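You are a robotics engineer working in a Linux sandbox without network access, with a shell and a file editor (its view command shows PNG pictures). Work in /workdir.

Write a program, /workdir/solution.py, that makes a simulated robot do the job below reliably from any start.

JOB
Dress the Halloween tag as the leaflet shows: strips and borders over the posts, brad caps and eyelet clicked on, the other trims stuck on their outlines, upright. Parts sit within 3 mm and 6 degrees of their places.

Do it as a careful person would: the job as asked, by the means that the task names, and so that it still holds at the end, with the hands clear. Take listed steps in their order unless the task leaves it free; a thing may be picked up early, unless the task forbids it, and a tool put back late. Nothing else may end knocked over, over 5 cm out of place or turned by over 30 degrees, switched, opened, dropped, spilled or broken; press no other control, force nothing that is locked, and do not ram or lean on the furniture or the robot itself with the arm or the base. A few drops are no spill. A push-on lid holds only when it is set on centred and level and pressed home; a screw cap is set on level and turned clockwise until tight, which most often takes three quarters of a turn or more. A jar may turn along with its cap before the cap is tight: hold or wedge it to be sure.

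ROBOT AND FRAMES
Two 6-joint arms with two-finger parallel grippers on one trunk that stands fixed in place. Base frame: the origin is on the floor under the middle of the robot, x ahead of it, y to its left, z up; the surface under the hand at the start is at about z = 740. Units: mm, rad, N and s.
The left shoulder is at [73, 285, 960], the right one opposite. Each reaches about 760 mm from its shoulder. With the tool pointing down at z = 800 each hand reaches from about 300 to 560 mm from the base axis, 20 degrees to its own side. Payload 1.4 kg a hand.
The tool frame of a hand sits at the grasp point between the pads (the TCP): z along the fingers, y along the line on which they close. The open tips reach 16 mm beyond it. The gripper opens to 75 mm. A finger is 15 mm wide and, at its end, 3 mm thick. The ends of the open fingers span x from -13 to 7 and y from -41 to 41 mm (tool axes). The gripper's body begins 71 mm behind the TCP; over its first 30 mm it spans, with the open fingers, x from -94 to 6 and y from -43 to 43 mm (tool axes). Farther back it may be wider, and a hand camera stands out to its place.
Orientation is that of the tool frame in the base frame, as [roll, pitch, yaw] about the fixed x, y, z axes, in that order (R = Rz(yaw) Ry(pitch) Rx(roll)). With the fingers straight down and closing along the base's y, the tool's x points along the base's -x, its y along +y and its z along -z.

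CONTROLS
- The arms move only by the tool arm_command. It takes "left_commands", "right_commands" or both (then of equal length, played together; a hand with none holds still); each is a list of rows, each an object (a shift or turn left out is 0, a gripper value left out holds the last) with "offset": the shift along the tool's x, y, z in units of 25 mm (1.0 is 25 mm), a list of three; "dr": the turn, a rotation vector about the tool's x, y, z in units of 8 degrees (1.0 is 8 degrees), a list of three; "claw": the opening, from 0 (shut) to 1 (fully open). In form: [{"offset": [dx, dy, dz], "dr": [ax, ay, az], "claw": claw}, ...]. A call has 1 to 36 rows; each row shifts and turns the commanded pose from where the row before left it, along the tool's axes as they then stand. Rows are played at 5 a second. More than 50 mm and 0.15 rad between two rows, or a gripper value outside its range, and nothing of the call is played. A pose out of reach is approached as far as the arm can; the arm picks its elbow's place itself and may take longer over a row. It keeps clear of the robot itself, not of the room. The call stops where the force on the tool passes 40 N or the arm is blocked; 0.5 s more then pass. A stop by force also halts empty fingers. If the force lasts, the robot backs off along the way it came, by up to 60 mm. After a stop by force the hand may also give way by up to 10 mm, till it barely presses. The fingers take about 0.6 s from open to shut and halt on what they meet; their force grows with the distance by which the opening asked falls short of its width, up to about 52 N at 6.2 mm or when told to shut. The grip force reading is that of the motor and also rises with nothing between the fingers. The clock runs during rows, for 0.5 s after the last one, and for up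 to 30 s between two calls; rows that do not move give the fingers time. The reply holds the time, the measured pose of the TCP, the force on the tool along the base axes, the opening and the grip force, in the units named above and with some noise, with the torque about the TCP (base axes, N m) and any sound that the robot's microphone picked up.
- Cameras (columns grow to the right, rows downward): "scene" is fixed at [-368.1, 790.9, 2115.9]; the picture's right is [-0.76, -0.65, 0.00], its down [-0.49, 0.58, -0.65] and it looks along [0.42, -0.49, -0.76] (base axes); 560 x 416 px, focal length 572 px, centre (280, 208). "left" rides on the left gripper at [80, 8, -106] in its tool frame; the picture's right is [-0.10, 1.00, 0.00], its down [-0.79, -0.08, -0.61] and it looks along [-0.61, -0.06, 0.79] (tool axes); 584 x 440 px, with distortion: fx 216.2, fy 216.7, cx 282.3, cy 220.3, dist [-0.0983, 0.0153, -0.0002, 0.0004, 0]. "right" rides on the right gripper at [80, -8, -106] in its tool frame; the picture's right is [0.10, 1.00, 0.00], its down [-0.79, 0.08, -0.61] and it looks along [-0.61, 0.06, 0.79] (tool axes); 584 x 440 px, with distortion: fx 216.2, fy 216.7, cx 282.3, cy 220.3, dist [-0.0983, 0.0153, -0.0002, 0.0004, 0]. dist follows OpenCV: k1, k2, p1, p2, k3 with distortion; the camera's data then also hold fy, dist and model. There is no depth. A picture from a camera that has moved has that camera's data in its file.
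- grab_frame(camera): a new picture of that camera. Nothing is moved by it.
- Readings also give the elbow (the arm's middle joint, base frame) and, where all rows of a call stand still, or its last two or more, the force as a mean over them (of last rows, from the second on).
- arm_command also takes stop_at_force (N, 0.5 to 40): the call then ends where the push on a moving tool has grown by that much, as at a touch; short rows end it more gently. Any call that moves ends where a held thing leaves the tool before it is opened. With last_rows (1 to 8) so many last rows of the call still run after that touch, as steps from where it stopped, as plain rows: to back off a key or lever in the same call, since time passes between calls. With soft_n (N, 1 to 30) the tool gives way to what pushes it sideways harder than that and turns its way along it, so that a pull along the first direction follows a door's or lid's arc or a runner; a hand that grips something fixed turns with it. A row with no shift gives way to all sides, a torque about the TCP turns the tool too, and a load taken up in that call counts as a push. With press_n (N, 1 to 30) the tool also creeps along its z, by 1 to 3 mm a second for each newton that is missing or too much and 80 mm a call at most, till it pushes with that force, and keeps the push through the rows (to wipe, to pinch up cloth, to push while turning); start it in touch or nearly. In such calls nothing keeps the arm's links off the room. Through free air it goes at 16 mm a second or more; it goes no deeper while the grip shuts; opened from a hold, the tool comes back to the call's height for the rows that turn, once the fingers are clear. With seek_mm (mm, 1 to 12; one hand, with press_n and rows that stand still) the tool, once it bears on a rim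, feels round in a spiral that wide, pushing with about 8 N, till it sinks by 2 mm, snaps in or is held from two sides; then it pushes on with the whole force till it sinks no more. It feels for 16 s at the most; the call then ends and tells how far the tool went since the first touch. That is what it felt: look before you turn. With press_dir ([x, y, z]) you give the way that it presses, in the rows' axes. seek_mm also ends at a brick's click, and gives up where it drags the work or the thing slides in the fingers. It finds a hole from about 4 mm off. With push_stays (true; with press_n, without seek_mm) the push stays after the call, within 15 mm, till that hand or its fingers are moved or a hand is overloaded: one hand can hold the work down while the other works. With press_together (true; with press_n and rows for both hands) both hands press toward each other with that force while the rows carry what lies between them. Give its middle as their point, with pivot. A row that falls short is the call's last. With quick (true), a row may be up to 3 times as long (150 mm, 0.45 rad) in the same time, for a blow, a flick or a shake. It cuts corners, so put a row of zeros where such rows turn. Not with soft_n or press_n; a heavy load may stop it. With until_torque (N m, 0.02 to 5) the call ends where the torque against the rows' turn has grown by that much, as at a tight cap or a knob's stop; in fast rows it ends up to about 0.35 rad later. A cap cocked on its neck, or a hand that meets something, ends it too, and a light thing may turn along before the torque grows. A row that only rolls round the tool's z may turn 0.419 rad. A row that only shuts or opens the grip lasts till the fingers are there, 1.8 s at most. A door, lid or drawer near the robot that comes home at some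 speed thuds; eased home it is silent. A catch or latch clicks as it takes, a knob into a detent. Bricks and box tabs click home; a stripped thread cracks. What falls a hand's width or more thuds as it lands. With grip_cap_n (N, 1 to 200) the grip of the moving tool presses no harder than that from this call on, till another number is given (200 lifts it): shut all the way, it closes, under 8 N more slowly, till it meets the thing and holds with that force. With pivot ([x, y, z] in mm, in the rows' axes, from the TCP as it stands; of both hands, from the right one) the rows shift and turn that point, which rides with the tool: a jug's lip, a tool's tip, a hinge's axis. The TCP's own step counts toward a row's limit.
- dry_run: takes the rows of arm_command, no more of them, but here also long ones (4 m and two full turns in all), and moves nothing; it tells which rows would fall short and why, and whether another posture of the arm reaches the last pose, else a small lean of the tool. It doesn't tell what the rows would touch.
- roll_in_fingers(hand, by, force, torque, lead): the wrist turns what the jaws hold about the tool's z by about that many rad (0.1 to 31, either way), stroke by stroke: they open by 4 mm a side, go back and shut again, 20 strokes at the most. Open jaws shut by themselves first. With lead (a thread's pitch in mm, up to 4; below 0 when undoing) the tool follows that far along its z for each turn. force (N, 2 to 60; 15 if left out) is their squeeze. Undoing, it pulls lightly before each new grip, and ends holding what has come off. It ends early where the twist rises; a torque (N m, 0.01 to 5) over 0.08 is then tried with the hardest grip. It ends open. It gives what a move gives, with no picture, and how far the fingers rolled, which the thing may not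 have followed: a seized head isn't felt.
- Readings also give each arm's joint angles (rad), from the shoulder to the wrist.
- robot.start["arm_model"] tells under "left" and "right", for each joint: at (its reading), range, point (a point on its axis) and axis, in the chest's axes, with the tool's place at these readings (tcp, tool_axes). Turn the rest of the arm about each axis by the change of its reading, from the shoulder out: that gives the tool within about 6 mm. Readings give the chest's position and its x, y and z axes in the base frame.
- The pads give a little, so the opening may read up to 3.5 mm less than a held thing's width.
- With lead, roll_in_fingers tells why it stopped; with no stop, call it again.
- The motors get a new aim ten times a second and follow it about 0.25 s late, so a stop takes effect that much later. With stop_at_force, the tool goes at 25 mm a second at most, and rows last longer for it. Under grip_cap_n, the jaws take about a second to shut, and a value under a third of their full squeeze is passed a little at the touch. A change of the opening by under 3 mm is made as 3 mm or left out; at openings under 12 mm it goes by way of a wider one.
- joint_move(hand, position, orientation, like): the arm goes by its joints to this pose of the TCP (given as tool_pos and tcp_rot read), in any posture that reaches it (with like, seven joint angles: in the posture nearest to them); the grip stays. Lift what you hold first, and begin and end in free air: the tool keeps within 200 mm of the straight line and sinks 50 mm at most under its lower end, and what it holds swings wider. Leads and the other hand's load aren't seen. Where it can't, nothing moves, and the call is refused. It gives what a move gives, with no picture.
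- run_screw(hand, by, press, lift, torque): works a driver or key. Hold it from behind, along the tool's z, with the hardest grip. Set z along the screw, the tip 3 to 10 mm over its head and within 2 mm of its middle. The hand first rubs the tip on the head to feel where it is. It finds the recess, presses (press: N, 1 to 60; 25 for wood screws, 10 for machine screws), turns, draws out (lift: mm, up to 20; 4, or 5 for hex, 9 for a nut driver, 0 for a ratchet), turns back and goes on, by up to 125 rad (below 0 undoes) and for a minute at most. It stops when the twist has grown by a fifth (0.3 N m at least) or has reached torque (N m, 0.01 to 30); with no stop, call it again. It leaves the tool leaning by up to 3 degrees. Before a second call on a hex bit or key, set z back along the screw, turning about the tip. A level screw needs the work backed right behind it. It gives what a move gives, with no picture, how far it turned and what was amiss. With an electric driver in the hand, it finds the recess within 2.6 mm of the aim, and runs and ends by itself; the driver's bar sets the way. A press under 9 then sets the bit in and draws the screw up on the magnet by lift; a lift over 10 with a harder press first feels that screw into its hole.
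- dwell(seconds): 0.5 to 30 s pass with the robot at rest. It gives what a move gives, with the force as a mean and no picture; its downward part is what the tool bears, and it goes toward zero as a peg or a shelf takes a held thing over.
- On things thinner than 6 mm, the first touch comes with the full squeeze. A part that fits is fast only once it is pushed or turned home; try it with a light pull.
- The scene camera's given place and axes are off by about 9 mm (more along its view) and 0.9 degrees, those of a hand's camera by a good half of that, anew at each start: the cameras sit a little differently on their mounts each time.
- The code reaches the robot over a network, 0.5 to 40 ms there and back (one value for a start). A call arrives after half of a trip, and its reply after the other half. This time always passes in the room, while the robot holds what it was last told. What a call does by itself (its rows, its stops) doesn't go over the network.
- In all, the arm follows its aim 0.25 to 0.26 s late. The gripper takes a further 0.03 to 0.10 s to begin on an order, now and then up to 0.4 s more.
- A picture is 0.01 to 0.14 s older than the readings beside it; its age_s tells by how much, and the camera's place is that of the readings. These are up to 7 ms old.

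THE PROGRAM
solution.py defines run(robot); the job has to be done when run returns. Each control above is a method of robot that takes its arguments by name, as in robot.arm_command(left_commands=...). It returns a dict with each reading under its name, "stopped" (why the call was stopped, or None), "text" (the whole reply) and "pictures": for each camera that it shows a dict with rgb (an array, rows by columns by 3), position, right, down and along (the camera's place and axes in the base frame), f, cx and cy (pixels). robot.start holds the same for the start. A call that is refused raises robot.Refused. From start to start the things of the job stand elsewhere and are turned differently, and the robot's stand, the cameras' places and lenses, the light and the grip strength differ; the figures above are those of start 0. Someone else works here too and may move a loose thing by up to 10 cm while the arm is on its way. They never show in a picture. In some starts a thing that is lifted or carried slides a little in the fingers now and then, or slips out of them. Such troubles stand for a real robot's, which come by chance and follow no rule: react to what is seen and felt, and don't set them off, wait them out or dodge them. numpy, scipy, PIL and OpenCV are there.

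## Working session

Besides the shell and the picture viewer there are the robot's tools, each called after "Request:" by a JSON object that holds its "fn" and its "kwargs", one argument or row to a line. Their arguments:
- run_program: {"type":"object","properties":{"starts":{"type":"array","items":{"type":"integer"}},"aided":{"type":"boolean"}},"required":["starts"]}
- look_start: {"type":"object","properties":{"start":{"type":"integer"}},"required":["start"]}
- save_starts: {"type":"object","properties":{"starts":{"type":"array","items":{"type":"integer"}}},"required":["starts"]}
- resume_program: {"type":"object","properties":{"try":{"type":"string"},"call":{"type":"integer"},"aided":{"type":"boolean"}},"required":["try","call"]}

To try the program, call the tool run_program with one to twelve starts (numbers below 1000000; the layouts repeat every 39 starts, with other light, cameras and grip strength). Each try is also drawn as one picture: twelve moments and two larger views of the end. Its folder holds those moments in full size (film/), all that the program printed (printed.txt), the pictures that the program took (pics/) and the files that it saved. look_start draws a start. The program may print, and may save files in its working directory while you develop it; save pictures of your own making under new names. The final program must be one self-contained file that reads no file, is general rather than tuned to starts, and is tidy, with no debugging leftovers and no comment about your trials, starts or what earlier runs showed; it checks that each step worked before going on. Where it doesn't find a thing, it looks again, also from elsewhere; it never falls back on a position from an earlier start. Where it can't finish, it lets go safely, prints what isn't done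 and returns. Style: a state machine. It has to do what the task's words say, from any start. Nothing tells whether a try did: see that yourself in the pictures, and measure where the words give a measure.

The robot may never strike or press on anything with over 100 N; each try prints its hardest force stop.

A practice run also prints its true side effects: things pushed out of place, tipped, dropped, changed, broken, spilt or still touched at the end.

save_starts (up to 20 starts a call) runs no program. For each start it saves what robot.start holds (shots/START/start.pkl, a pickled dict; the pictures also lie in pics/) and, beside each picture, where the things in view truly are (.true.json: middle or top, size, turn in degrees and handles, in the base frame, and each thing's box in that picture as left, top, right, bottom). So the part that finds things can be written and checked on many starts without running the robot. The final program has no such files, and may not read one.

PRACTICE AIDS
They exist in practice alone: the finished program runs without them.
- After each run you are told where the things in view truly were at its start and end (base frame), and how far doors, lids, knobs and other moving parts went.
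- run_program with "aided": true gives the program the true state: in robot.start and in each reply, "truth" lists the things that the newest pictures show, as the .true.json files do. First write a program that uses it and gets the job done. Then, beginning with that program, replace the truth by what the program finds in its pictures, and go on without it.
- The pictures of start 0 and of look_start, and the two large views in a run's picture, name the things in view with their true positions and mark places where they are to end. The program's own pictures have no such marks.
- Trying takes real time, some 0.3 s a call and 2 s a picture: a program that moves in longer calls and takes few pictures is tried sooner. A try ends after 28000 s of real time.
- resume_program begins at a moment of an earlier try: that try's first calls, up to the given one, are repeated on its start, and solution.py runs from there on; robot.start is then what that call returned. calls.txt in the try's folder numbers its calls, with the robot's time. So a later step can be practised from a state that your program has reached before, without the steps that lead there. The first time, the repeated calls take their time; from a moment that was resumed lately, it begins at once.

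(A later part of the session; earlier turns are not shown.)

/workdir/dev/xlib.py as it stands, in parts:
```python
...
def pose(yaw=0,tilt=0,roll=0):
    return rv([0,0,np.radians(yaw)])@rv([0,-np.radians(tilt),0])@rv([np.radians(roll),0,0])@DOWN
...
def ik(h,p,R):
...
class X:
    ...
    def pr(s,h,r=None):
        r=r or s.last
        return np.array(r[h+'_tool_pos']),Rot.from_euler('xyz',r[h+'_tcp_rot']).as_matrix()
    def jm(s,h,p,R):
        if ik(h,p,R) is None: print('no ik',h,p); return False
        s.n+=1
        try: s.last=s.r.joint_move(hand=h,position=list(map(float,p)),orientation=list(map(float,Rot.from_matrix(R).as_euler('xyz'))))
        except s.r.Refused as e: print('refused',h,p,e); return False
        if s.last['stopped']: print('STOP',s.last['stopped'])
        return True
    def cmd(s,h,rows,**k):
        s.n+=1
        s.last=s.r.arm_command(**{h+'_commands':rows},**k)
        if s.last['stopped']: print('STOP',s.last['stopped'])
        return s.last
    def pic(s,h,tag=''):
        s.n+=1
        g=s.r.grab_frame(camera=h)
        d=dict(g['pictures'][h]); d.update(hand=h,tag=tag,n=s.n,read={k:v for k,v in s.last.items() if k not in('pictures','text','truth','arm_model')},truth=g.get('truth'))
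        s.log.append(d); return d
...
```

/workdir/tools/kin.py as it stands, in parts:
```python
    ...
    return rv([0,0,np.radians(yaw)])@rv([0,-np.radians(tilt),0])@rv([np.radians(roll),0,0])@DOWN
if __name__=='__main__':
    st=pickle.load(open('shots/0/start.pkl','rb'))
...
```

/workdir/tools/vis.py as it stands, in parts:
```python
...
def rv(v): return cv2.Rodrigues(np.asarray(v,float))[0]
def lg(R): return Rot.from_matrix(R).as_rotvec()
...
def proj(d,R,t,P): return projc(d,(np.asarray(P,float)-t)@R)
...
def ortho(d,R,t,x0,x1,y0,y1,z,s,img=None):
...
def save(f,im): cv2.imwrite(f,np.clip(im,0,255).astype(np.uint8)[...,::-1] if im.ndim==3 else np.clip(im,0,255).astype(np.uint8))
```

View /workdir/tmp/a.png

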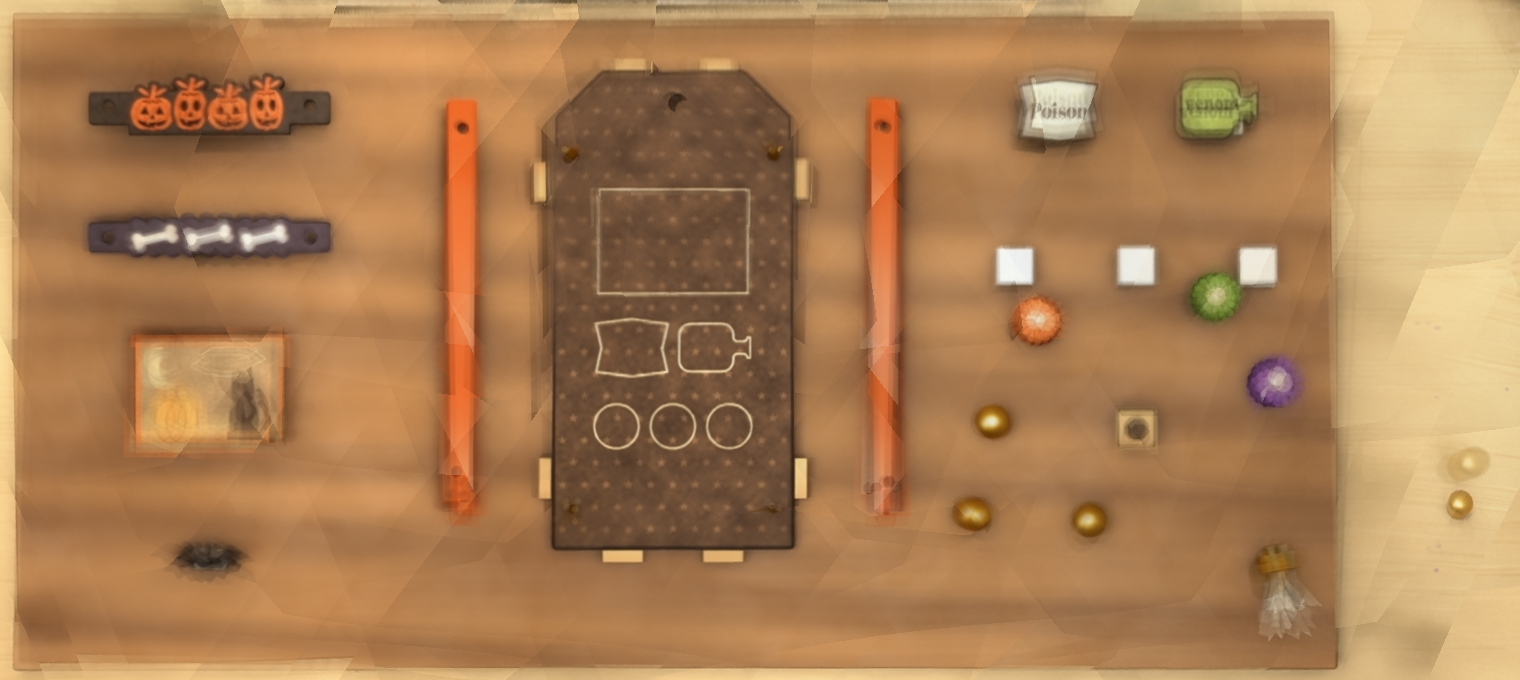

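```bash
cd /workdir; cat > tools/ba3.py <<'E'
import sys,time; sys.path.insert(0,'tools')
from vis import *
L,fm,P,O=pickle.load(open('tmp/ba1.pkl','rb'))
for i,d in enumerate(L):
    ks=[k for k,o in enumerate(O) if i in o]
    e=np.hypot(*(np.array([O[k][i] for k in ks])-proj(d,d['R'],d['t'],P[ks])).T) if ks else [9]
    h=d['hand']; Rt=Rot.from_euler('xyz',d['read'][h+'_tcp_rot']).as_matrix(); p=np.array(d['read'][h+'_tool_pos'])
    dR=d['R']@d['R0'].T
    d['good']=len(ks)>=12 and np.median(e)<0.2
    print(i,d['hand'][0],len(ks),'%.2f'%np.median(e),p.round(),np.degrees(lg(dR)),d['t']-d['t0'],'tcp',d['t']+dR@(p-d['t0'])-p,d['good'])
def reg(n,x0,x1,y0,y1):
    k=(P[:,0]>x0)&(P[:,0]<x1)&(P[:,1]>y0)&(P[:,1]<y1); print(n,k.sum(),np.percentile(P[k,2],[10,50,90]) if k.any() else ''); return k
k=reg('tag',290,490,-60,30); A=np.c_[P[k,:2]-[390,-15],np.ones(k.sum())]
w=np.ones(k.sum())
for i in range(5):
    c=np.linalg.lstsq(A*w[:,None],P[k,2]*w,rcond=None)[0]; r=P[k,2]-A@c; w=1/np.sqrt(1+(r/.2)**2)
print(c*[1000,1000,1],np.median(abs(r)))
reg('pump',470,500,170,260);reg('bone',415,430,170,260);reg('cat',325,370,185,250);reg('pois',475,495,-225,-195);reg('white',398,417,-320,-175)
pickle.dump((L,fm,P,O),open('tmp/ba1.pkl','wb'))
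E
time python3 tools/ba3.py
```

```text
0 l 104 0.11 [321. -14. 812.] [ 1.04 -0.05 -1.41] [ 3.52  0.6  -1.09] tcp [ 3.42  0.6  -1.16] True
1 l 174 0.10 [400. -15. 819.] [ 0.97 -0.03 -1.28] [ 4.01 -0.01 -1.88] tcp [ 3.89 -0.   -1.97] True
2 l 102 0.10 [320.  60. 811.] [ 1.    0.11 -1.47] [ 2.76  0.78 -0.12] tcp [ 2.39  0.63 -0.38] True
3 l 162 0.07 [471.  60. 820.] [ 0.94  0.33 -1.31] [ 4.46  0.2  -2.49] tcp [ 3.69  0.11 -3.06] True
4 l 92 0.09 [330. 215. 813.] [ 0.79  0.58 -1.46] [3.15 1.07 1.67] tcp [1.9  0.57 0.8 ] True
5 l 110 0.08 [399. 215. 817.] [ 0.75  0.44 -1.46] [3.73 0.71 0.55] tcp [ 2.75  0.08 -0.14] True
6 l 99 0.09 [470. 215. 818.] [ 0.69  0.67 -1.47] [ 4.78  0.38 -1.51] tcp [ 3.36 -0.39 -2.52] True
7 l 14 0.09 [281. 217. 813.] [ 0.85  0.71 -1.22] [3.97 2.16 3.23] tcp [2.49 2.11 2.16] True
8 l 60 0.06 [521. 215. 819.] [ 0.79  0.59 -1.39] [ 4.32 -0.3  -2.35] tcp [ 3.05 -0.77 -3.27] True
9 l 134 0.08 [322. -19. 811.] [ 0.6   0.07 -1.7 ] [ 1.7  -6.95  0.11] tcp [-0.64 -6.75 -0.71] True
10 l 173 0.07 [400. -16. 819.] [ 0.78  0.2  -1.38] [ 3.24 -6.36 -0.56] tcp [ 1.11 -5.69 -1.67] True
11 l 55 0.11 [319.  61. 811.] [ 0.8   0.29 -1.18] [ 3.73 -4.33  1.65] tcp [ 1.69 -3.48  0.49] True
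12 l 154 0.09 [470.  59. 819.] [ 0.71  0.44 -1.33] [ 4.1  -5.75 -0.94] tcp [ 1.59 -5.18 -2.1 ] True
13 l 12 0.55 [330. 214. 814.] [-1.63 -2.81 -1.08] [-6.48  1.41 -2.61] tcp [-2.73 -2.21  1.17] False
14 l 33 0.14 [399. 214. 817.] [ 0.65  0.79 -1.49] [ 4.32 -5.3   1.55] tcp [ 0.96 -4.92  0.29] True
15 l 41 0.08 [470. 214. 819.] [ 0.71  0.7  -1.4 ] [ 3.78 -5.86  0.05] tcp [ 0.71 -5.33 -1.24] True
16 l 12 0.21 [281. 216. 814.] [-1.01 -2.79 -0.55] [-6.54  0.03 -4.37] tcp [-2.14 -2.15 -1.42] False
17 l 42 0.09 [520. 215. 819.] [ 0.7   0.79 -1.36] [ 4.09 -6.16 -1.29] tcp [ 0.9  -5.62 -2.62] True
18 l 128 0.09 [320. -14. 811.] [ 1.23  0.07 -1.25] [-0.74  4.3  -2.44] tcp [ 0.57  5.59 -1.08] True
19 l 166 0.07 [400. -16. 819.] [ 1.26  0.11 -1.33] [-1.24  2.82 -3.08] tcp [ 0.07  4.05 -1.74] True
20 l 158 0.07 [480. -16. 820.] [ 1.26  0.27 -1.35] [-0.88  2.06 -5.14] tcp [ 0.15  3.29 -3.93] True
21 l 195 0.06 [321.  60. 812.] [ 1.18  0.22 -1.24] [-0.85  4.82 -1.53] tcp [ 0.17  6.01 -0.35] True
22 l 100 0.06 [470.  60. 818.] [ 1.22  0.3  -1.29] [-0.81  3.1  -3.81] tcp [ 0.11  4.31 -2.65] True
23 l 16 0.16 [330. 215. 813.] [ 1.17  0.32 -1.39] [-2.78  4.02 -1.34] tcp [-1.76  5.08 -0.25] True
24 l 30 0.11 [400. 215. 817.] [ 0.92  0.61 -1.46] [-1.41  3.68 -1.29] tcp [-0.86  4.18 -0.73] True
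25 l 44 0.09 [470. 215. 818.] [ 0.93  0.72 -1.44] [-0.92  3.17 -2.55] tcp [-0.59  3.7  -2.07] True
26 l 4 0.19 [281. 217. 814.] [ 2.21 -2.61  0.9 ] [-6.59  2.36 -6.97] tcp [-2.93  7.09 -2.19] False
27 l 36 0.08 [520. 214. 819.] [ 0.75  0.84 -1.41] [-0.44  3.35 -3.98] tcp [-0.36  3.58 -3.8 ] True
28 r 18 0.11 [ 274. -309.  818.] [-0.92 -0.34  2.56] [ 0.25 -0.37  4.81] tcp [0.49 1.55 5.16] True
29 r 77 0.10 [ 340. -280.  816.] [-0.78 -0.53  2.38] [ 0.34 -0.07  3.3 ] tcp [0.9  1.85 3.91] True
30 r 96 0.10 [ 419. -277.  817.] [-0.79 -0.33  2.56] [0.49 1.08 1.31] tcp [0.7  3.19 1.66] True
31 r 81 0.09 [ 500. -250.  819.] [-0.8  -0.29  2.33] [ 0.5   0.31 -0.58] tcp [ 0.65  2.09 -0.3 ] True
32 r 180 0.07 [ 420. -199.  812.] [-0.63 -0.25  2.46] [-0.24  1.51 -0.03] tcp [-0.19  3.7   0.21] True
33 r 126 0.09 [ 320. -189.  813.] [-0.49 -0.35  2.38] [-0.31  1.27  2.23] tcp [-0.07  3.62  2.62] True
34 r 128 0.10 [ 330. -100.  817.] [-0.19 -0.52  2.54] [-1.54  3.29  0.99] tcp [-1.05  6.47  1.68] True
35 r 154 0.07 [470. -99. 819.] [-0.52 -0.37  2.4 ] [-0.46  3.17 -2.14] tcp [-0.16  5.56 -1.7 ] True
36 r 34 0.17 [ 272. -310.  815.] [-1.13 -0.31  2.5 ] [-1.83 -3.84  4.23] tcp [ 1.6  -3.83  5.78] True
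37 r 36 0.12 [ 339. -281.  816.] [-1.01 -0.52  2.3 ] [-1.   -3.93  2.26] tcp [ 2.58 -3.85  3.85] True
38 r 33 0.10 [ 419. -282.  817.] [-0.96 -0.54  2.27] [-0.95 -3.74  0.6 ] tcp [ 2.63 -3.57  2.15] True
39 r 24 0.11 [ 500. -251.  818.] [-0.84 -0.53  2.32] [-0.92 -3.22 -0.95] tcp [ 2.67 -2.79  0.44] True
40 r 46 0.09 [ 421. -200.  812.] [-0.69 -0.5   2.45] [-1.22 -2.09 -0.18] tcp [ 2.47 -1.32  1.02] True
41 r 105 0.06 [ 321. -190.  814.] [-0.61 -0.61  2.38] [-1.82 -2.24  2.26] tcp [ 2.01 -1.39  3.46] True
42 r 195 0.06 [ 330. -100.  817.] [-0.25 -0.84  2.44] [-2.57  0.14  1.74] tcp [1.69 1.74 2.73] True
43 r 105 0.07 [469. -99. 818.] [-0.53 -0.68  2.41] [-2.1   0.4  -1.96] tcp [ 1.87  1.43 -0.79] True
44 r 6 0.47 [ 271. -309.  815.] [10.71  0.52  0.29] [ -4.43 -24.26 -21.84] tcp [-5.75 -5.51 -6.87] False
45 r 16 0.10 [ 340. -282.  816.] [-1.13 -0.38  2.26] [-1.13  3.22  6.17] tcp [-3.26  2.42  4.97] True
46 r 30 0.15 [ 419. -279.  817.] [-1.11 -0.32  2.5 ] [-0.88  4.08  3.99] tcp [-3.42  3.43  2.78] True
47 r 30 0.10 [ 500. -252.  819.] [-1.33 -0.21  2.36] [-0.7   4.1   2.07] tcp [-3.28  2.93  0.51] True
48 r 36 0.15 [ 421. -200.  812.] [-0.82 -0.34  2.43] [-1.62  4.55  2.12] tcp [-4.06  4.34  1.27] True
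49 r 28 0.11 [ 321. -190.  813.] [-0.78 -0.35  2.33] [-2.05  4.47  4.18] tcp [-4.32  4.25  3.39] True
50 r 88 0.12 [ 330. -100.  817.] [-0.36 -0.44  2.41] [-2.95  6.24  1.9 ] tcp [-5.23  6.9   1.68] True
51 r 163 0.10 [469. -99. 819.] [-0.67 -0.39  2.34] [-2.39  5.97 -0.78] tcp [-4.65  6.04 -1.42] True
tag 133 [753.04 754.75 756.61]
[-22.56  -5.3  754.84] 0.01648622941343092
pump 16 [757.33 757.52 757.8 ]
bone 7 [758.96 759.13 759.43]
cat 7 [762.6  763.08 763.43]
pois 3 [763.77 763.92 763.99]
white 12 [758.32 758.71 759.42]
real	0m0.414s
user	0m0.551s
sys	0m0.052s
```

```bash
cd /workdir; cat > tools/ba4.py <<'E'
import sys,time; sys.path.insert(0,'tools')
from vis import *
L,fm,P,O=pickle.load(open('tmp/ba1.pkl','rb'))
n=np.array([22.56e-3,5.3e-3,1]); n/=np.linalg.norm(n); Rl=rv(np.cross(n,[0,0,1])); c=np.array([390,-15,754.84])
def tf(X): return (X-c)@Rl.T+c
P=tf(P)
for d in L: d['R']=Rl@d['R']; d['t']=tf(d['t'])
def reg(n,x0,x1,y0,y1):
    k=(P[:,0]>x0)&(P[:,0]<x1)&(P[:,1]>y0)&(P[:,1]<y1); print(n,k.sum(),np.percentile(P[k,2],[10,50,90])-754.84 if k.any() else ''); return k
reg('tag',290,490,-60,30);reg('pump',470,500,170,260);reg('bone',415,430,170,260);reg('cat',325,370,185,250);reg('pois',475,495,-225,-195);reg('white',398,417,-320,-175)
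pickle.dump((L,fm,P,O),open('tmp/ba2.pkl','wb'))
def mosaic(x0,x1,y0,y1,z,s,pw=6):
    acc=0;W=0
    for d in L:
        if not d['good']: continue
        im,uv,res=ortho(d,d['R'],d['t'],x0,x1,y0,y1,z,s)
        w=res**pw*(cv2.remap(fm[d['hand']],uv[...,0],uv[...,1],0)==0); acc=acc+im*w[...,None]; W=W+w
    return acc/(W[...,None]+1e-6)
m=mosaic(200,540,-360,320,754.84,2.25)
save('tmp/a.png',m)
def centre(m,x1,y1,s,f):
    k=f(m); n,lab,st,cen=cv2.connectedComponentsWithStats(k.astype(np.uint8))
    for i in range(1,n):
        if st[i,4]>100*s*s:
            r=cv2.minAreaRect(np.argwhere(lab==i).astype(np.float32)); print(x1-(r[0][0]+.5)/s,y1-(r[0][1]+.5)/s,np.array(r[1])/s,r[2])
m=mosaic(380,440,-330,-160,754.84+3,6); centre(m,440,-160,6,lambda m:m.min(2)>150)
m=mosaic(270,510,-140,110,754.84+5,6); centre(m,510,110,6,lambda m:(m[...,0]-m[...,1]>95)|((m[...,0]>235)))
m=mosaic(250,530,-90,60,754.84,6); centre(m,530,60,6,lambda m:cv2.morphologyEx((cv2.GaussianBlur(m,(0,0),1)[...,0]<135).astype(np.uint8),cv2.MORPH_CLOSE,np.ones((15,15))))
E
time python3 tools/ba4.py
```

```text
tag 133 [-0.04 -0.    0.03]
pump 16 [6.15 6.21 6.25]
bone 7 [6.15 6.28 6.65]
cat 7 [8.27 8.29 8.34]
pois 3 [10.13 10.16 10.18]
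white 12 [2.89 3.08 3.27]
406.75 -308.41666666666663 [18. 18.] 90.0
406.5 -187.5 [18.17 18.17] 90.0
406.5833333333333 -248.0 [18.17 18.  ] 90.0
386.33335367838544 89.25000254313152 [206.5  15. ] 0.0
434.5 -122.0 [109.83  14.5 ] 0.0
333.91898600260413 -122.19740804036459 [45.16 13.55] 0.6820604205131531
385.59112548828125 -15.975194295247391 [141.1  251.39] 89.42321014404297
real	0m20.659s
user	0m18.809s
sys	0m3.165s
```

View /workdir/tmp/a.png

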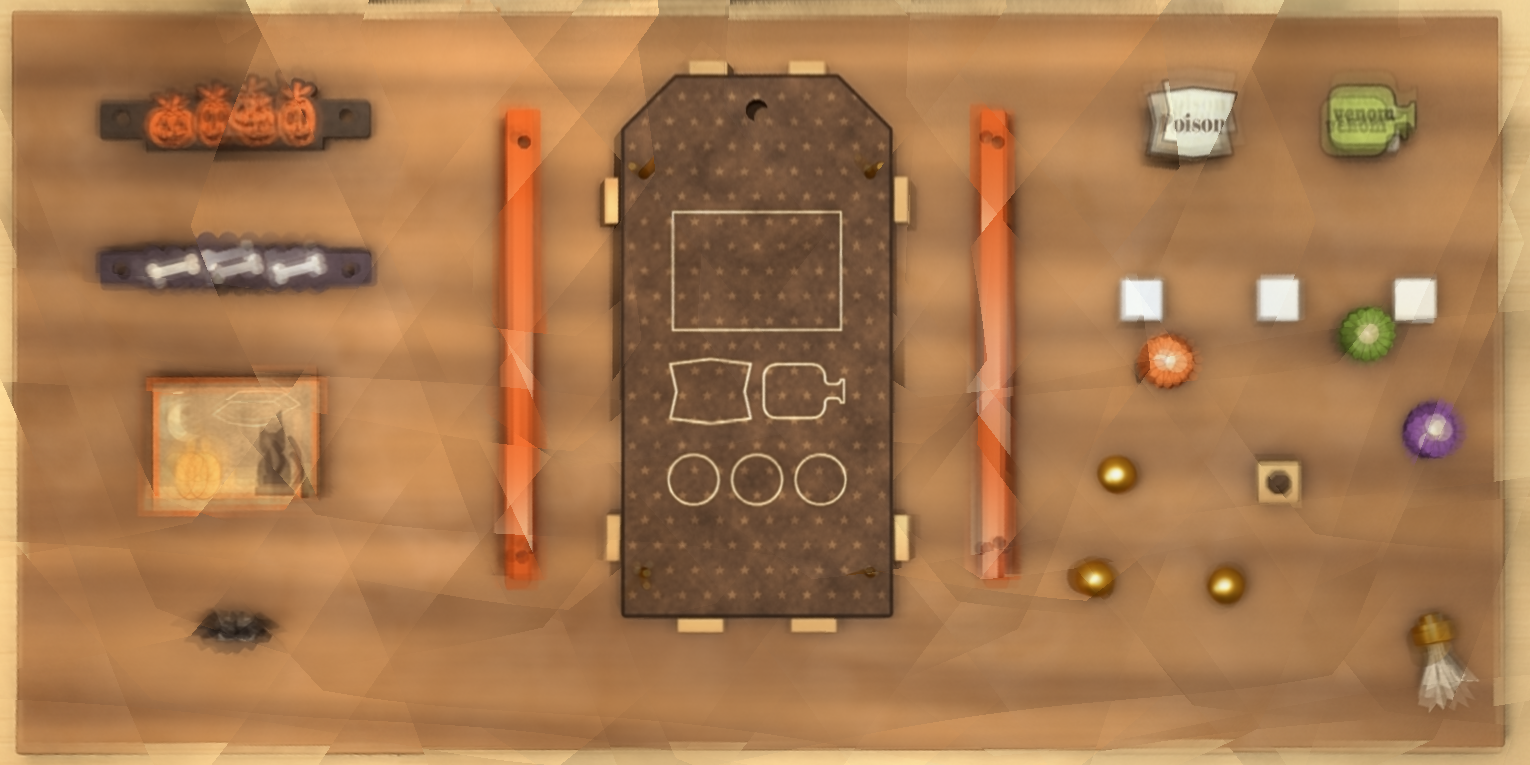

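```bash
cd /workdir; cat > tools/ba5.py <<'E'
import sys,time; sys.path.insert(0,'tools')
from vis import *
L,fm,P,O=pickle.load(open('tmp/ba2.pkl','rb'))
src=np.array([[406.75,-308.42],[406.5,-187.5],[406.58,-248.0],[386.33,89.25]]); dst=np.array([[410,-305],[410,-185],[410,-245],[390,90]])
a=src@[1,1j]; b=dst@[1,1j]; c=np.linalg.lstsq(np.c_[a,np.ones(4)],b,rcond=None)[0]; print(abs(c[0]),np.degrees(np.angle(c[0])),a*c[0]+c[1]-b)
s=abs(c[0]); Rl=rv([0,0,np.angle(c[0])])
def tf(X): return s*(X-[0,0,754.84])@Rl.T+[c[1].real,c[1].imag,753]
P=tf(P)
for d in L: d['R']=Rl@d['R']; d['t']=tf(d['t'])
pickle.dump((L,fm,P,O),open('tmp/ba3.pkl','wb'))
E
python3 tools/ba5.py; cat > tools/mos.py <<'E'
import sys,time; sys.path.insert(0,'tools')
from vis import *
L,fm,P,O=pickle.load(open('tmp/ba3.pkl','rb'))
def mosaic(x0,x1,y0,y1,z,s,pw=6,views=None):
    acc=0;W=0
    for d in (views or L):
        if not d['good']: continue
        im,uv,res=ortho(d,d['R'],d['t'],x0,x1,y0,y1,z,s)
        w=res**pw*(cv2.remap(fm[d['hand']],uv[...,0],uv[...,1],0)==0); acc=acc+im*w[...,None]; W=W+w
    return acc/(W[...,None]+1e-6)
def grid(m,cx,cy,hx,hy,s,step=10):
    m=np.ascontiguousarray(np.clip(m,0,255).astype(np.uint8))
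    for x in range(-(hx//step)*step,hx+1,step):
        r=int(round((hx-x)*s-.5)); cv2.putText(m,str(x),(1,r+4),0,.35,(0,255,255),1)
        for y in range(-(hy//step)*step,hy+1,step):
            c=int(round((hy-y)*s-.5)); cv2.drawMarker(m,(c,r),(0,255,255),0,3)
    for y in range(-(hy//step)*step,hy+1,step):
        c=int(round((hy-y)*s-.5)); cv2.putText(m,str(y),(c-8,10),0,.35,(0,255,255),1)
    return m
def part(cx,cy,hx,hy,z,s,**k): return grid(mosaic(cx-hx,cx+hx,cy-hy,cy+hy,z,s,**k),cx,cy,hx,hy,s)
if __name__=='__main__':
    m=part(390,-15,130,70,753,6); save('tmp/a.png',np.hstack([m[:800],m[760:]]))
    a=[part(490,215,22,66,759.1,9),part(425,215,16,66,759.1,9),np.hstack([part(350,215,32,42,761.2,9),np.vstack([part(266,215,12,24,763,9),part(485,-205,20,24,763,9)])])]
    save('tmp/b.png',np.vstack(a))
E
python3 tools/mos.py
```

```text
0.9933028992034707 -0.03228393909012195 [ 0.09-0.04j -0.09+0.07j -0.04-0.02j  0.03-0.02j]
```

View /workdir/tmp/a.png

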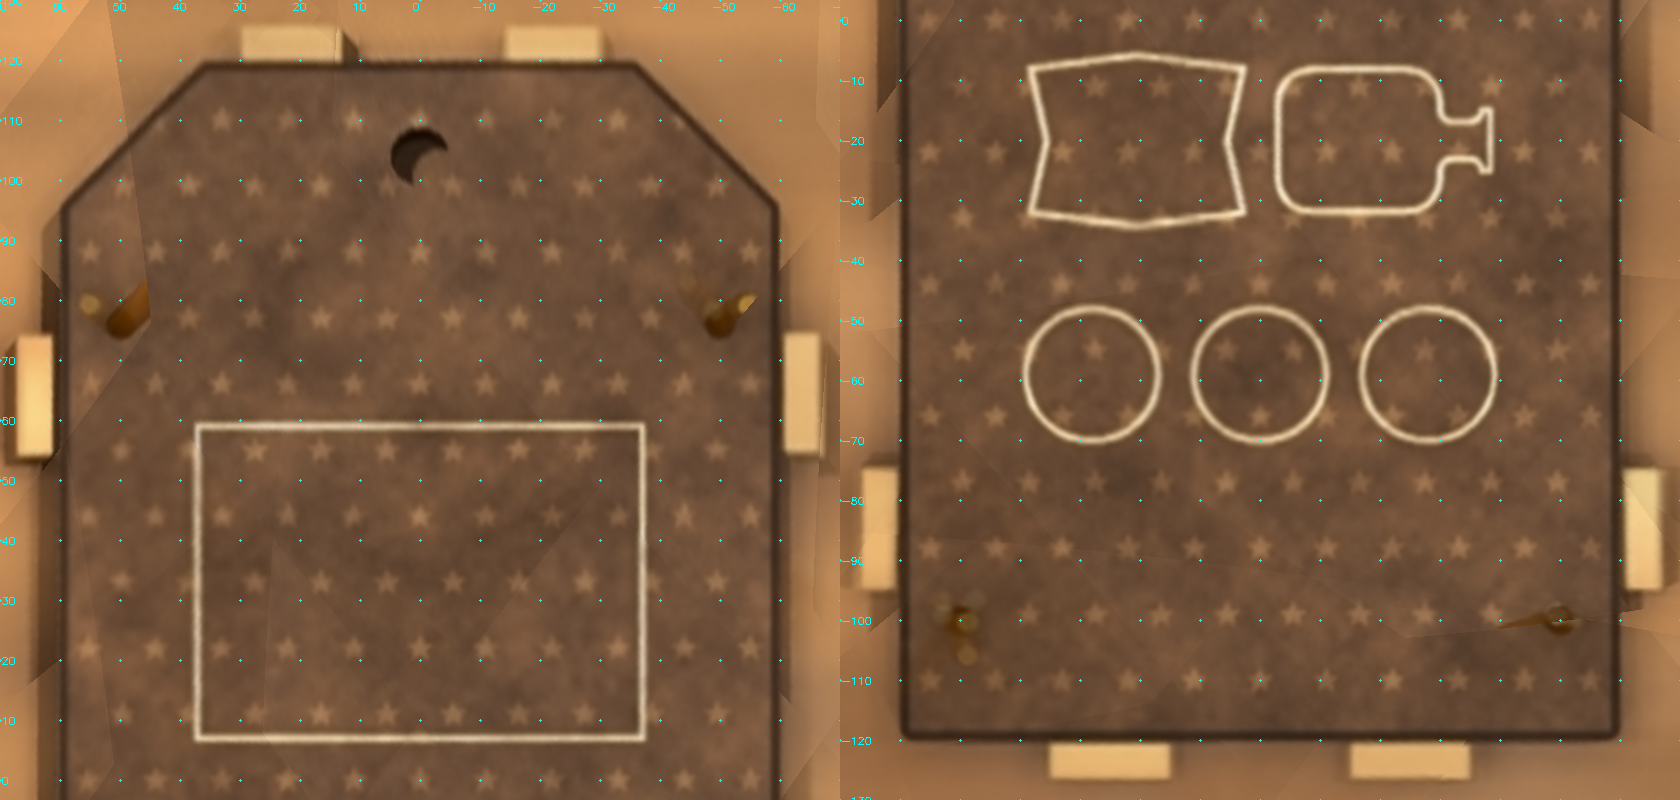

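View /workdir/tmp/b.png

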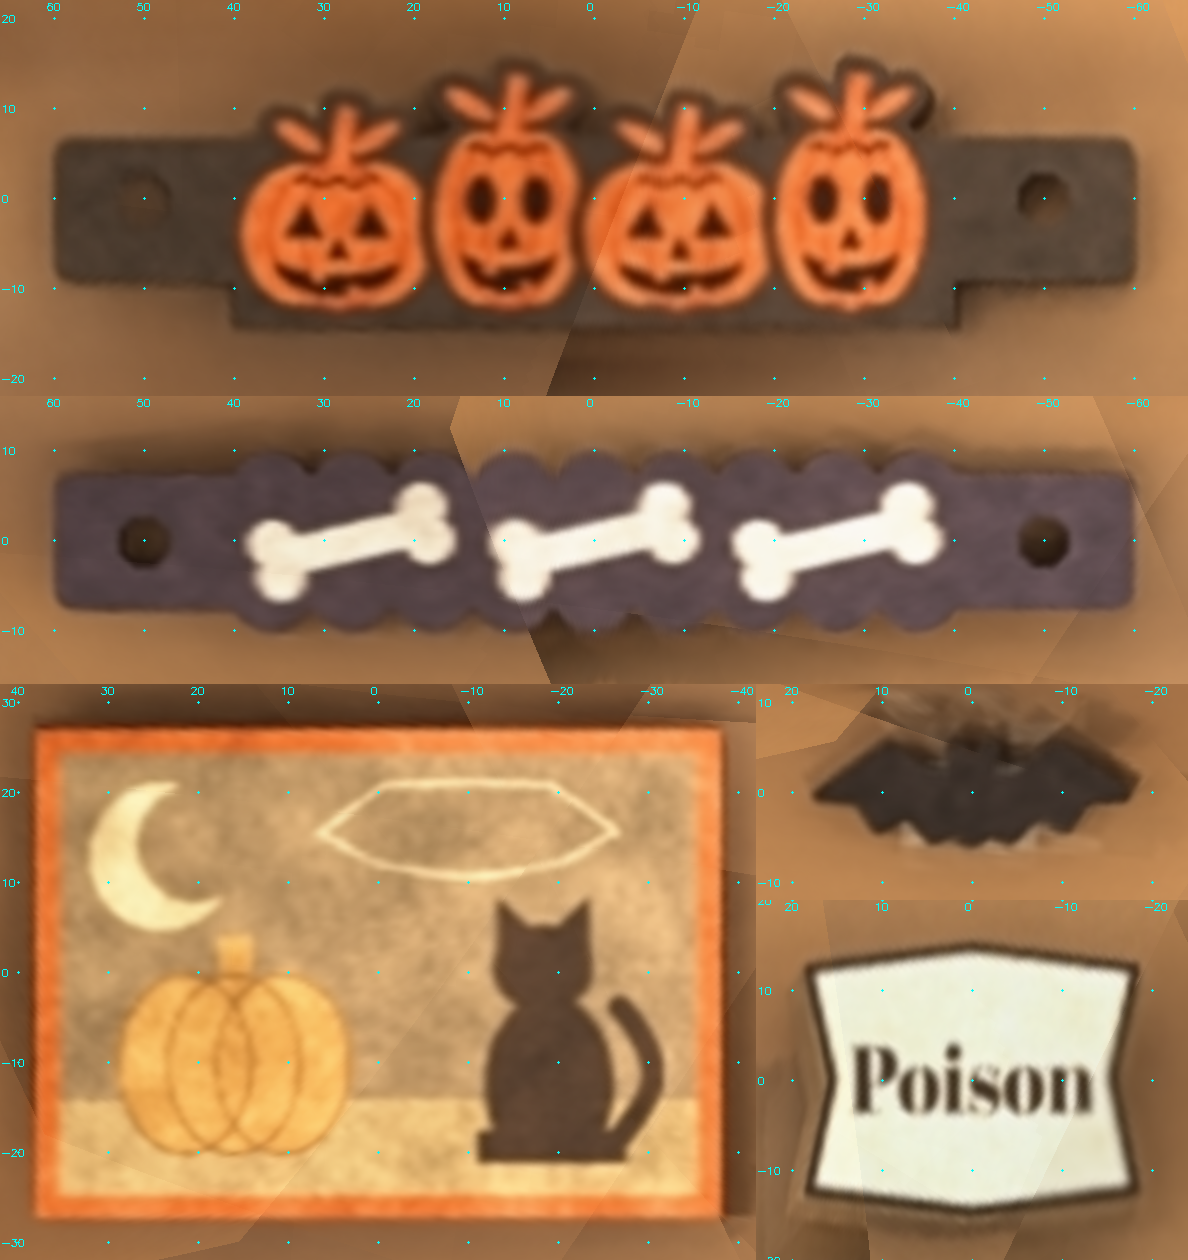

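```bash
cd /workdir; cat > tools/kfit.py <<'E'
import sys,time; sys.path.insert(0,'tools'); sys.path.insert(0,'dev')
from vis import *
from xlib import ik
from scipy.optimize import least_squares
L,fm,P,O=pickle.load(open('tmp/ba3.pkl','rb'))
def Rx(a): return rv([a,0,0])
def Ry(a): return rv([0,a,0])
def Rz(a): return rv([0,0,a])
def chain(h,q):
    s=-1 if h=='left' else 1
    R=Rz(s*q[0]); o0=np.array([60,-300*s,960.]); o1=o0+R@[20,0,0]; A=[s*R[:,2],R[:,1],R[:,1],R[:,1]]
    R=R@Ry(q[1]); o2=o1+R@[0,0,264]; R=R@Ry(q[2]); o3=o2+R@[-60,0,245]; R=R@Ry(q[3]); o4=o3+R@[0,0,74]; A.append(s*R[:,0])
    R=R@Rx(s*(q[4]-np.pi/2)); A.append(s*R[:,2]); R=R@Rz(s*q[5]); p=o4+R@[44,0,166.3]
    return p,R,np.array(A),np.array([o0,o1,o2,o3,o4,o4])
def grav(h,q):
    p,R,A,Oo=chain(h,q)
    ms=[(1.5,(Oo[1]+Oo[2])/2,1),(1.0,(Oo[2]+Oo[3])/2,2),(0.45,(Oo[3]+Oo[4])/2,3),(0.4,Oo[4]+R@[0,0,20],4),(0.7,Oo[4]+R@[10,0,80],5)]
    return np.array([sum(np.cross(c-Oo[j],[0,0,-9.81*m])@A[j] for m,c,k in ms if k>=j) for j in range(6)])/1000
if __name__=='__main__':
  for h in ('left','right'):
    D=[d for d in L if d['hand']==h and d['good']]
    Rm=[];tm=[]
    for d in D:
        Rt=Rot.from_euler('xyz',d['read'][h+'_tcp_rot']).as_matrix(); Rm.append(Rt.T@d['R0']); tm.append(Rt.T@(d['t0']-d['read'][h+'_tool_pos']))
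    Rm=Rot.from_matrix(Rm).mean().as_matrix(); tm=np.mean(tm,0); print(tm,Rm.ravel())
    for d in D:
        Rt=d['R0']@Rm.T; d['q']=ik(h,d['t0']-Rt@tm,Rt); d['tau']=grav(h,d['q']); d['n']=sum(1 for o in O if L.index(d) in o) if 0 else 0
    ns=[sum(1 for o in O if i in o) for i,d in enumerate(L) if d['hand']==h and d['good']]
    def res(x):
        r=[]
        for d,n in zip(D,ns):
            p,R,_,_=chain(h,d['q']+x[:6]+np.r_[0,x[12:15],0,0]*d['tau'])
            Rc=R@rv(x[6:9])@Rm; t=p+R@(tm+x[9:12])
            Rc=rv(x[15:18])@Rc; t=rv(x[15:18])@(t-[60,0,960])+[60,0,960]+x[18:21]
            r.append(np.r_[d['t']-t,lg(d['R']@Rc.T)*200]*min(1,n/60))
        return np.array(r)
    for name,sb in (('nobase',1e-6),('base',1)):
        sg=np.r_[[.05]*6,[.01]*3,[5]*3,[.01]*3,[.01*sb]*3,[5*sb]*3]
        s=least_squares(lambda z:np.r_[res(z*sg).ravel()/.4,z],np.zeros(21)); x=s.x*sg
        print(h,name,'off',np.degrees(x[:6]),'mount',np.degrees(x[6:9]),x[9:12],'flex',x[12:15]*1000,'base',np.degrees(x[15:18]),x[18:21]); print('rms',np.sqrt((res(x)**2).mean(0)))
    print(np.c_[res(x),[d['tau'] for d in D]])
E
time python3 tools/kfit.py
```

```text
[  78.97    7.91 -106.18] [-0.1  -0.79 -0.61  1.   -0.08 -0.06 -0.   -0.61  0.79]
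left nobase off [ 0.58 -0.19  0.65  0.    1.52 -0.78] mount [ 0.16 -0.34  0.03] [-5.59 -0.35  3.22] flex [ 0.38 -2.22  2.11] base [-0.  0.  0.] [ 0. -0. -0.]
rms [0.68 0.55 0.94 0.79 0.37 0.35]
left base off [ 0.33  0.21  0.59  0.06  0.85 -1.06] mount [ 0.1  -0.31  0.04] [-5.72 -0.23  2.32] flex [ 0.71 -1.53 -5.2 ] base [ 0.14 -1.09  0.03] [-0.52 -2.05 -3.19]
rms [0.47 0.45 0.23 0.21 0.23 0.35]
[[ 0.34  0.49 -0.13  0.26  0.1  -0.07  0.   10.66  4.64 -0.06  0.05  0.  ]
 [ 0.23  0.45  0.07 -0.07 -0.36  0.32  0.   12.28  4.98 -0.04  0.04 -0.  ]
 [-0.39  0.06 -0.13  0.25  0.15 -0.28  0.    9.2   4.33 -0.07  0.04  0.  ]
 [ 0.07  0.61 -0.27  0.01 -0.04  0.21  0.   12.79  5.03 -0.04  0.03  0.  ]
 [-0.05 -0.27  0.31  0.12  0.33 -0.25  0.    7.39  4.   -0.08  0.01  0.  ]
 [-0.15 -0.18  0.2  -0.02 -0.44 -0.28  0.    9.24  4.4  -0.06  0.01  0.  ]
 [ 0.23 -0.09 -0.54 -0.19  0.11 -0.34  0.   11.22  4.79 -0.05  0.01  0.  ]
 [ 0.25  0.12  0.28  0.07  0.25  0.14  0.    5.94  3.81 -0.08  0.02  0.  ]
 [-0.74 -0.47 -0.28  0.19 -0.37 -0.05  0.   12.72  5.01 -0.05  0.01  0.  ]
 [-1.   -1.15 -0.34 -0.52  0.12 -1.16  0.   11.09  4.72 -0.06 -0.01 -0.  ]
 [-0.04  0.03  0.01 -0.04 -0.05 -0.02  0.   12.53  5.   -0.05 -0.02 -0.  ]
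 [ 0.93  0.75  0.36  0.19  0.34  0.65  0.    9.42  4.36 -0.08 -0.02 -0.  ]
 [ 0.23  0.55  0.12 -0.16 -0.1   0.15  0.   12.79  5.03 -0.04 -0.03  0.  ]
 [ 0.51 -0.22  0.22  0.09  0.23 -0.22  0.    8.92  4.36 -0.04 -0.05  0.  ]
 [-0.16 -0.33  0.17  0.28 -0.17 -0.06  0.   10.88  4.75 -0.03 -0.05  0.  ]
 [-0.27 -0.34  0.02  0.28 -0.12  0.03  0.   12.3   4.99 -0.03 -0.05  0.  ]
 [ 0.98  0.58 -0.07 -0.02  0.29  0.51  0.    9.54  4.45 -0.    0.07  0.  ]
 [-0.16 -0.24  0.41 -0.   -0.08  0.12  0.   11.16  4.84  0.02  0.07 -0.  ]
 [-0.39 -0.43 -0.13 -0.04 -0.09  0.06  0.   13.15  5.08  0.02  0.07 -0.  ]
 [ 0.86  0.62  0.01 -0.09  0.28  0.52  0.    8.13  4.19 -0.01  0.07  0.  ]
 [-0.26 -0.01  0.11  0.06 -0.39  0.3   0.   11.75  4.93  0.01  0.07 -0.  ]
 [-0.26 -0.18 -0.28  0.15 -0.27  0.    0.    6.58  3.93 -0.04  0.06  0.  ]
 [-0.18 -0.31  0.05 -0.14 -0.1  -0.15  0.    8.47  4.3  -0.01  0.06 -0.  ]
 [-0.4  -0.54  0.13 -0.17 -0.04 -0.16  0.   10.49  4.68 -0.01  0.06 -0.  ]
 [-0.33 -0.17 -0.09 -0.5   0.11 -0.08  0.   11.96  4.95 -0.02  0.06 -0.  ]]
[  79.22   -7.48 -106.09] [ 0.1  -0.79 -0.61  1.    0.08  0.06 -0.   -0.61  0.79]
right nobase off [ 0.78  0.97 -2.64 -3.85  1.   -1.44] mount [-0.19  0.15 -0.18] [-3.12  4.36 -6.16] flex [-2.46 20.46 -9.5 ] base [-0. -0. -0.] [-0.  0.  0.]
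rms [0.61 1.33 0.44 0.46 0.45 0.21]
right base off [ 0.64  0.56 -0.44 -1.5   0.64 -1.91] mount [-0.2   0.18 -0.2 ] [-3.55  4.51  1.27] flex [ 0.21  0.8  -2.87] base [-0.17 -0.69 -0.37] [-5.77  1.27 -1.5 ]
rms [0.13 0.34 0.15 0.21 0.23 0.2 ]
[[ 0.03  0.24 -0.1   0.08 -0.03  0.16  0.    5.19  3.84 -0.04 -0.   -0.  ]
 [ 0.04  0.15  0.01  0.41 -0.64 -0.09  0.    7.22  4.05 -0.05  0.01 -0.  ]
 [-0.06  0.88 -0.13  0.33 -0.12  0.51  0.    9.55  4.47 -0.05  0.01 -0.  ]
 [-0.14 -0.66  0.18  0.17 -0.05 -0.28  0.   11.96  4.92 -0.05  0.01 -0.  ]
 [-0.2   0.04 -0.27  0.06  0.45  0.14  0.   10.02  4.5  -0.07  0.02 -0.  ]
 [ 0.18 -0.27 -0.03  0.05  0.41 -0.13  0.    7.32  4.   -0.07  0.03 -0.  ]
 [-0.32  0.2   0.08  0.26 -0.13  0.45  0.    8.64  4.31 -0.04  0.04 -0.  ]
 [ 0.08  0.16  0.03 -0.13  0.07 -0.03  0.   12.25  4.97 -0.05  0.03 -0.  ]
 [-0.1   0.53  0.16 -0.11  0.25  0.15  0.    4.72  3.75 -0.05  0.05  0.  ]
 [ 0.17 -0.19 -0.11 -0.13  0.02 -0.24  0.    6.59  3.98 -0.03  0.06 -0.  ]
 [ 0.   -0.32 -0.03 -0.02 -0.1  -0.27  0.    8.94  4.38 -0.02  0.06 -0.  ]
 [-0.03 -0.41  0.21  0.03 -0.04 -0.13  0.   11.27  4.82 -0.02  0.06 -0.  ]
 [ 0.18 -0.29 -0.12 -0.05  0.31  0.07  0.    9.23  4.37 -0.03  0.07  0.  ]
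 [ 0.05 -0.52 -0.04 -0.17  0.33 -0.13  0.    6.42  3.92 -0.03  0.07  0.  ]
 [-0.    0.08  0.18  0.05 -0.26  0.09  0.    7.57  4.16  0.01  0.07 -0.  ]
 [-0.18  0.39 -0.03 -0.2  -0.06 -0.03  0.   11.27  4.84  0.    0.07 -0.  ]
 [ 0.05  0.03  0.19 -0.12 -0.04 -0.14  0.    6.77  3.99 -0.03 -0.05  0.  ]
 [ 0.08  0.34  0.14 -0.13 -0.09  0.16  0.    9.07  4.39 -0.03 -0.05  0.  ]
 [ 0.13  0.    0.32 -0.56  0.04 -0.09  0.   11.51  4.86 -0.03 -0.05  0.  ]
 [ 0.07 -0.06 -0.02 -0.06 -0.02  0.04  0.    9.76  4.45 -0.06 -0.04 -0.  ]
 [ 0.12 -0.2   0.15 -0.3   0.09 -0.16  0.    7.21  3.99 -0.07 -0.04 -0.  ]
 [ 0.21 -0.05 -0.12  0.08 -0.17  0.01  0.    8.78  4.32 -0.05 -0.02 -0.  ]
 [-0.09 -0.13 -0.18 -0.11 -0.2  -0.26  0.   12.17  4.96 -0.05 -0.03  0.  ]]
real	0m3.022s
user	0m2.927s
sys	0m0.083s
```

```bash
cd /workdir; cat >> dev/xlib.py <<'E'
def Rx(a): return rv([a,0,0])
def Ry(a): return rv([0,a,0])
def Rz(a): return rv([0,0,a])
def fk(h,q):
    s=-1 if h=='left' else 1
    R=Rz(s*q[0]); o=np.array([60,-300*s,960.])+R@[20,0,0]
    R=R@Ry(q[1]); o=o+R@[0,0,264]; R=R@Ry(q[2]); o=o+R@[-60,0,245]; R=R@Ry(q[3]); o=o+R@[0,0,74]
    R=R@Rx(s*(q[4]-np.pi/2))@Rz(s*q[5]); return o+R@[44,0,166.3],R
def row(a,b): return {'offset':[float(v) for v in a[1].T@(b[0]-a[0])/25],'dr':[float(v) for v in np.degrees(lg(a[1].T@b[1]))/8]}
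E
cat > dev/e3.py <<'E'
def run(robot):
    x=X(robot); out=[]
    cur={}
    for h,p in (('right',[380,-250,860]),('left',[440,120,840])):
        x.jm(h,p,pose()); cur[h]=ik(h,np.array(p,float),pose())
    q0=dict(cur)
    rng=np.random.default_rng(0)
    def go(d,tag,n=1):
        k={}
        for h in cur:
            q=q0[h]+d; k[h+'_commands']=[row(fk(h,cur[h]+(q-cur[h])*i/n),fk(h,cur[h]+(q-cur[h])*(i+1)/n)) for i in range(n)]; cur[h]=q
        x.last=robot.arm_command(**k)
        out.append((tag,d.copy(),{h:ik(h,*x.pr(h))-q0[h] for h in cur},{h:np.r_[x.last[h+'_force'],x.last[h+'_ft_torque']] for h in cur},x.last['t']))
    d=np.zeros(6); sg=np.array([1,-1,1,-1,1,1.])
    for s,n in ((1,12),(-1,24),(1,24),(-1,12)):
        for i in range(n): d=d+s*sg*0.003; go(d,'tri')
    for i in range(40):
        d=rng.uniform(-.04,.04,6); go(d,'rand',2)
        if i%8==0: go(d,'hold')
    pickle.dump(out,open('fr.pkl','wb'))
    x.jm('right',[250,-480,960],pose())
    h='left'
    for p,yaw,t in (([340,30,800],0,35),([330,35,795],-40,35),([460,30,800],-90,35),([330,100,795],-70,35),([300,215,800],0,35),([390,215,800],0,35),([370,215,800],-90,35),([470,215,800],0,35),([460,200,800],-90,35),([280,200,800],-90,35)):
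        if x.jm(h,np.array(p)+[0,0,40],pose(yaw,t)) and x.jm(h,p,pose(yaw,t)): x.pic(h,'low')
        x.cmd(h,[{'offset':[0,0,-1.5]}])
    x.jm('left',[250,480,960],pose())
    h='right'
    x.jm(h,[300,-300,900],pose())
    for p,yaw,t in (([310,-200,800],0,35),([370,-250,800],0,35),([420,-270,800],0,35),([500,-245,800],0,35),([260,-290,795],70,35),([300,-60,800],70,35),([480,-40,800],80,35),([400,-240,800],80,35),([280,-320,790],0,0),([330,-190,790],0,0),([410,-290,790],0,0)):
        if x.jm(h,np.array(p)+[0,0,40],pose(yaw,t)) and x.jm(h,p,pose(yaw,t)): x.pic(h,'low')
        x.cmd(h,[{'offset':[0,0,-1.5]}])
    x.save()
E
cat dev/xlib.py dev/e3.py > solution.py
```

```text
(no output)
```

Request:
{"fn": "run_program", "kwargs": {
  "starts": [0]
}}

```text
start 0: the program ran to its end; ended at 157 s after 204 calls; force stops 0; side effects: none; picture: runs/006_start0/film.png
truly, at the start (base frame, mm): glitter strip middle [390.0, 90.0, 757.0], turned -90.0 degrees; glitter strip middle [390.0, -120.0, 757.0], turned -90.0 degrees; pumpkin border middle [490.0, 215.0, 757.0], turned -90.0 degrees; bone border middle [425.0, 215.0, 757.0], turned -90.0 degrees; cat picture middle [350.0, 215.0, 759.0], turned -90.0 degrees; poison label middle [485.0, -205.0, 760.0], turned -90.0 degrees; venom label middle [485.0, -285.0, 760.0], turned -90.0 degrees; paper rosette middle [383.0, -196.0, 755.0], turned -39.0 degrees; paper rosette middle [352.0, -312.0, 755.0], turned -60.0 degrees; paper rosette middle [395.0, -284.0, 755.0], turned -72.0 degrees; chipboard bat middle [266.0, 215.0, 760.0], turned -90.0 degrees; brad cap middle [284.0, -222.0, 754.0], turned 178.0 degrees; brad cap middle [287.0, -164.0, 754.0], turned 36.0 degrees; brad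 cap middle [333.0, -174.0, 754.0], turned 35.0 degrees; brad cap middle [313.0, -414.0, 746.0], turned 134.0 degrees; tufted eyelet middle [256.0, -314.0, 757.0], turned -168.0 degrees
truly, at the end (base frame, mm): glitter strip middle [390.0, 90.0, 757.0], turned -90.0 degrees; glitter strip middle [390.0, -120.0, 757.0], turned -90.0 degrees; pumpkin border middle [490.0, 215.0, 757.0], turned -90.0 degrees; bone border middle [425.0, 215.0, 757.0], turned -90.0 degrees; cat picture middle [350.0, 215.0, 759.0], turned -90.0 degrees; poison label middle [485.0, -205.0, 760.0], turned -90.0 degrees; venom label middle [485.0, -285.0, 760.0], turned -90.0 degrees; paper rosette middle [383.0, -196.0, 755.0], turned -39.0 degrees; paper rosette middle [352.0, -312.0, 755.0], turned -60.0 degrees; paper rosette middle [395.0, -284.0, 755.0], turned -72.0 degrees; chipboard bat middle [266.0, 215.0, 760.0], turned -90.0 degrees; brad cap middle [284.0, -222.0, 754.0], turned 178.0 degrees; brad cap middle [287.0, -164.0, 754.0], turned 36.0 degrees; brad cap middle [333.0, -174.0, 754.0], turned 35.0 degrees; brad cap middle [313.0, -414.0, 746.0], turned 134.0 degrees; tufted eyelet middle [256.0, -314.0, 757.0], turned -168.0 degrees
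refused left [300, 215, 800] it found no way there; nothing moved
refused right [310, -200, 800] it found no way there; nothing moved
```

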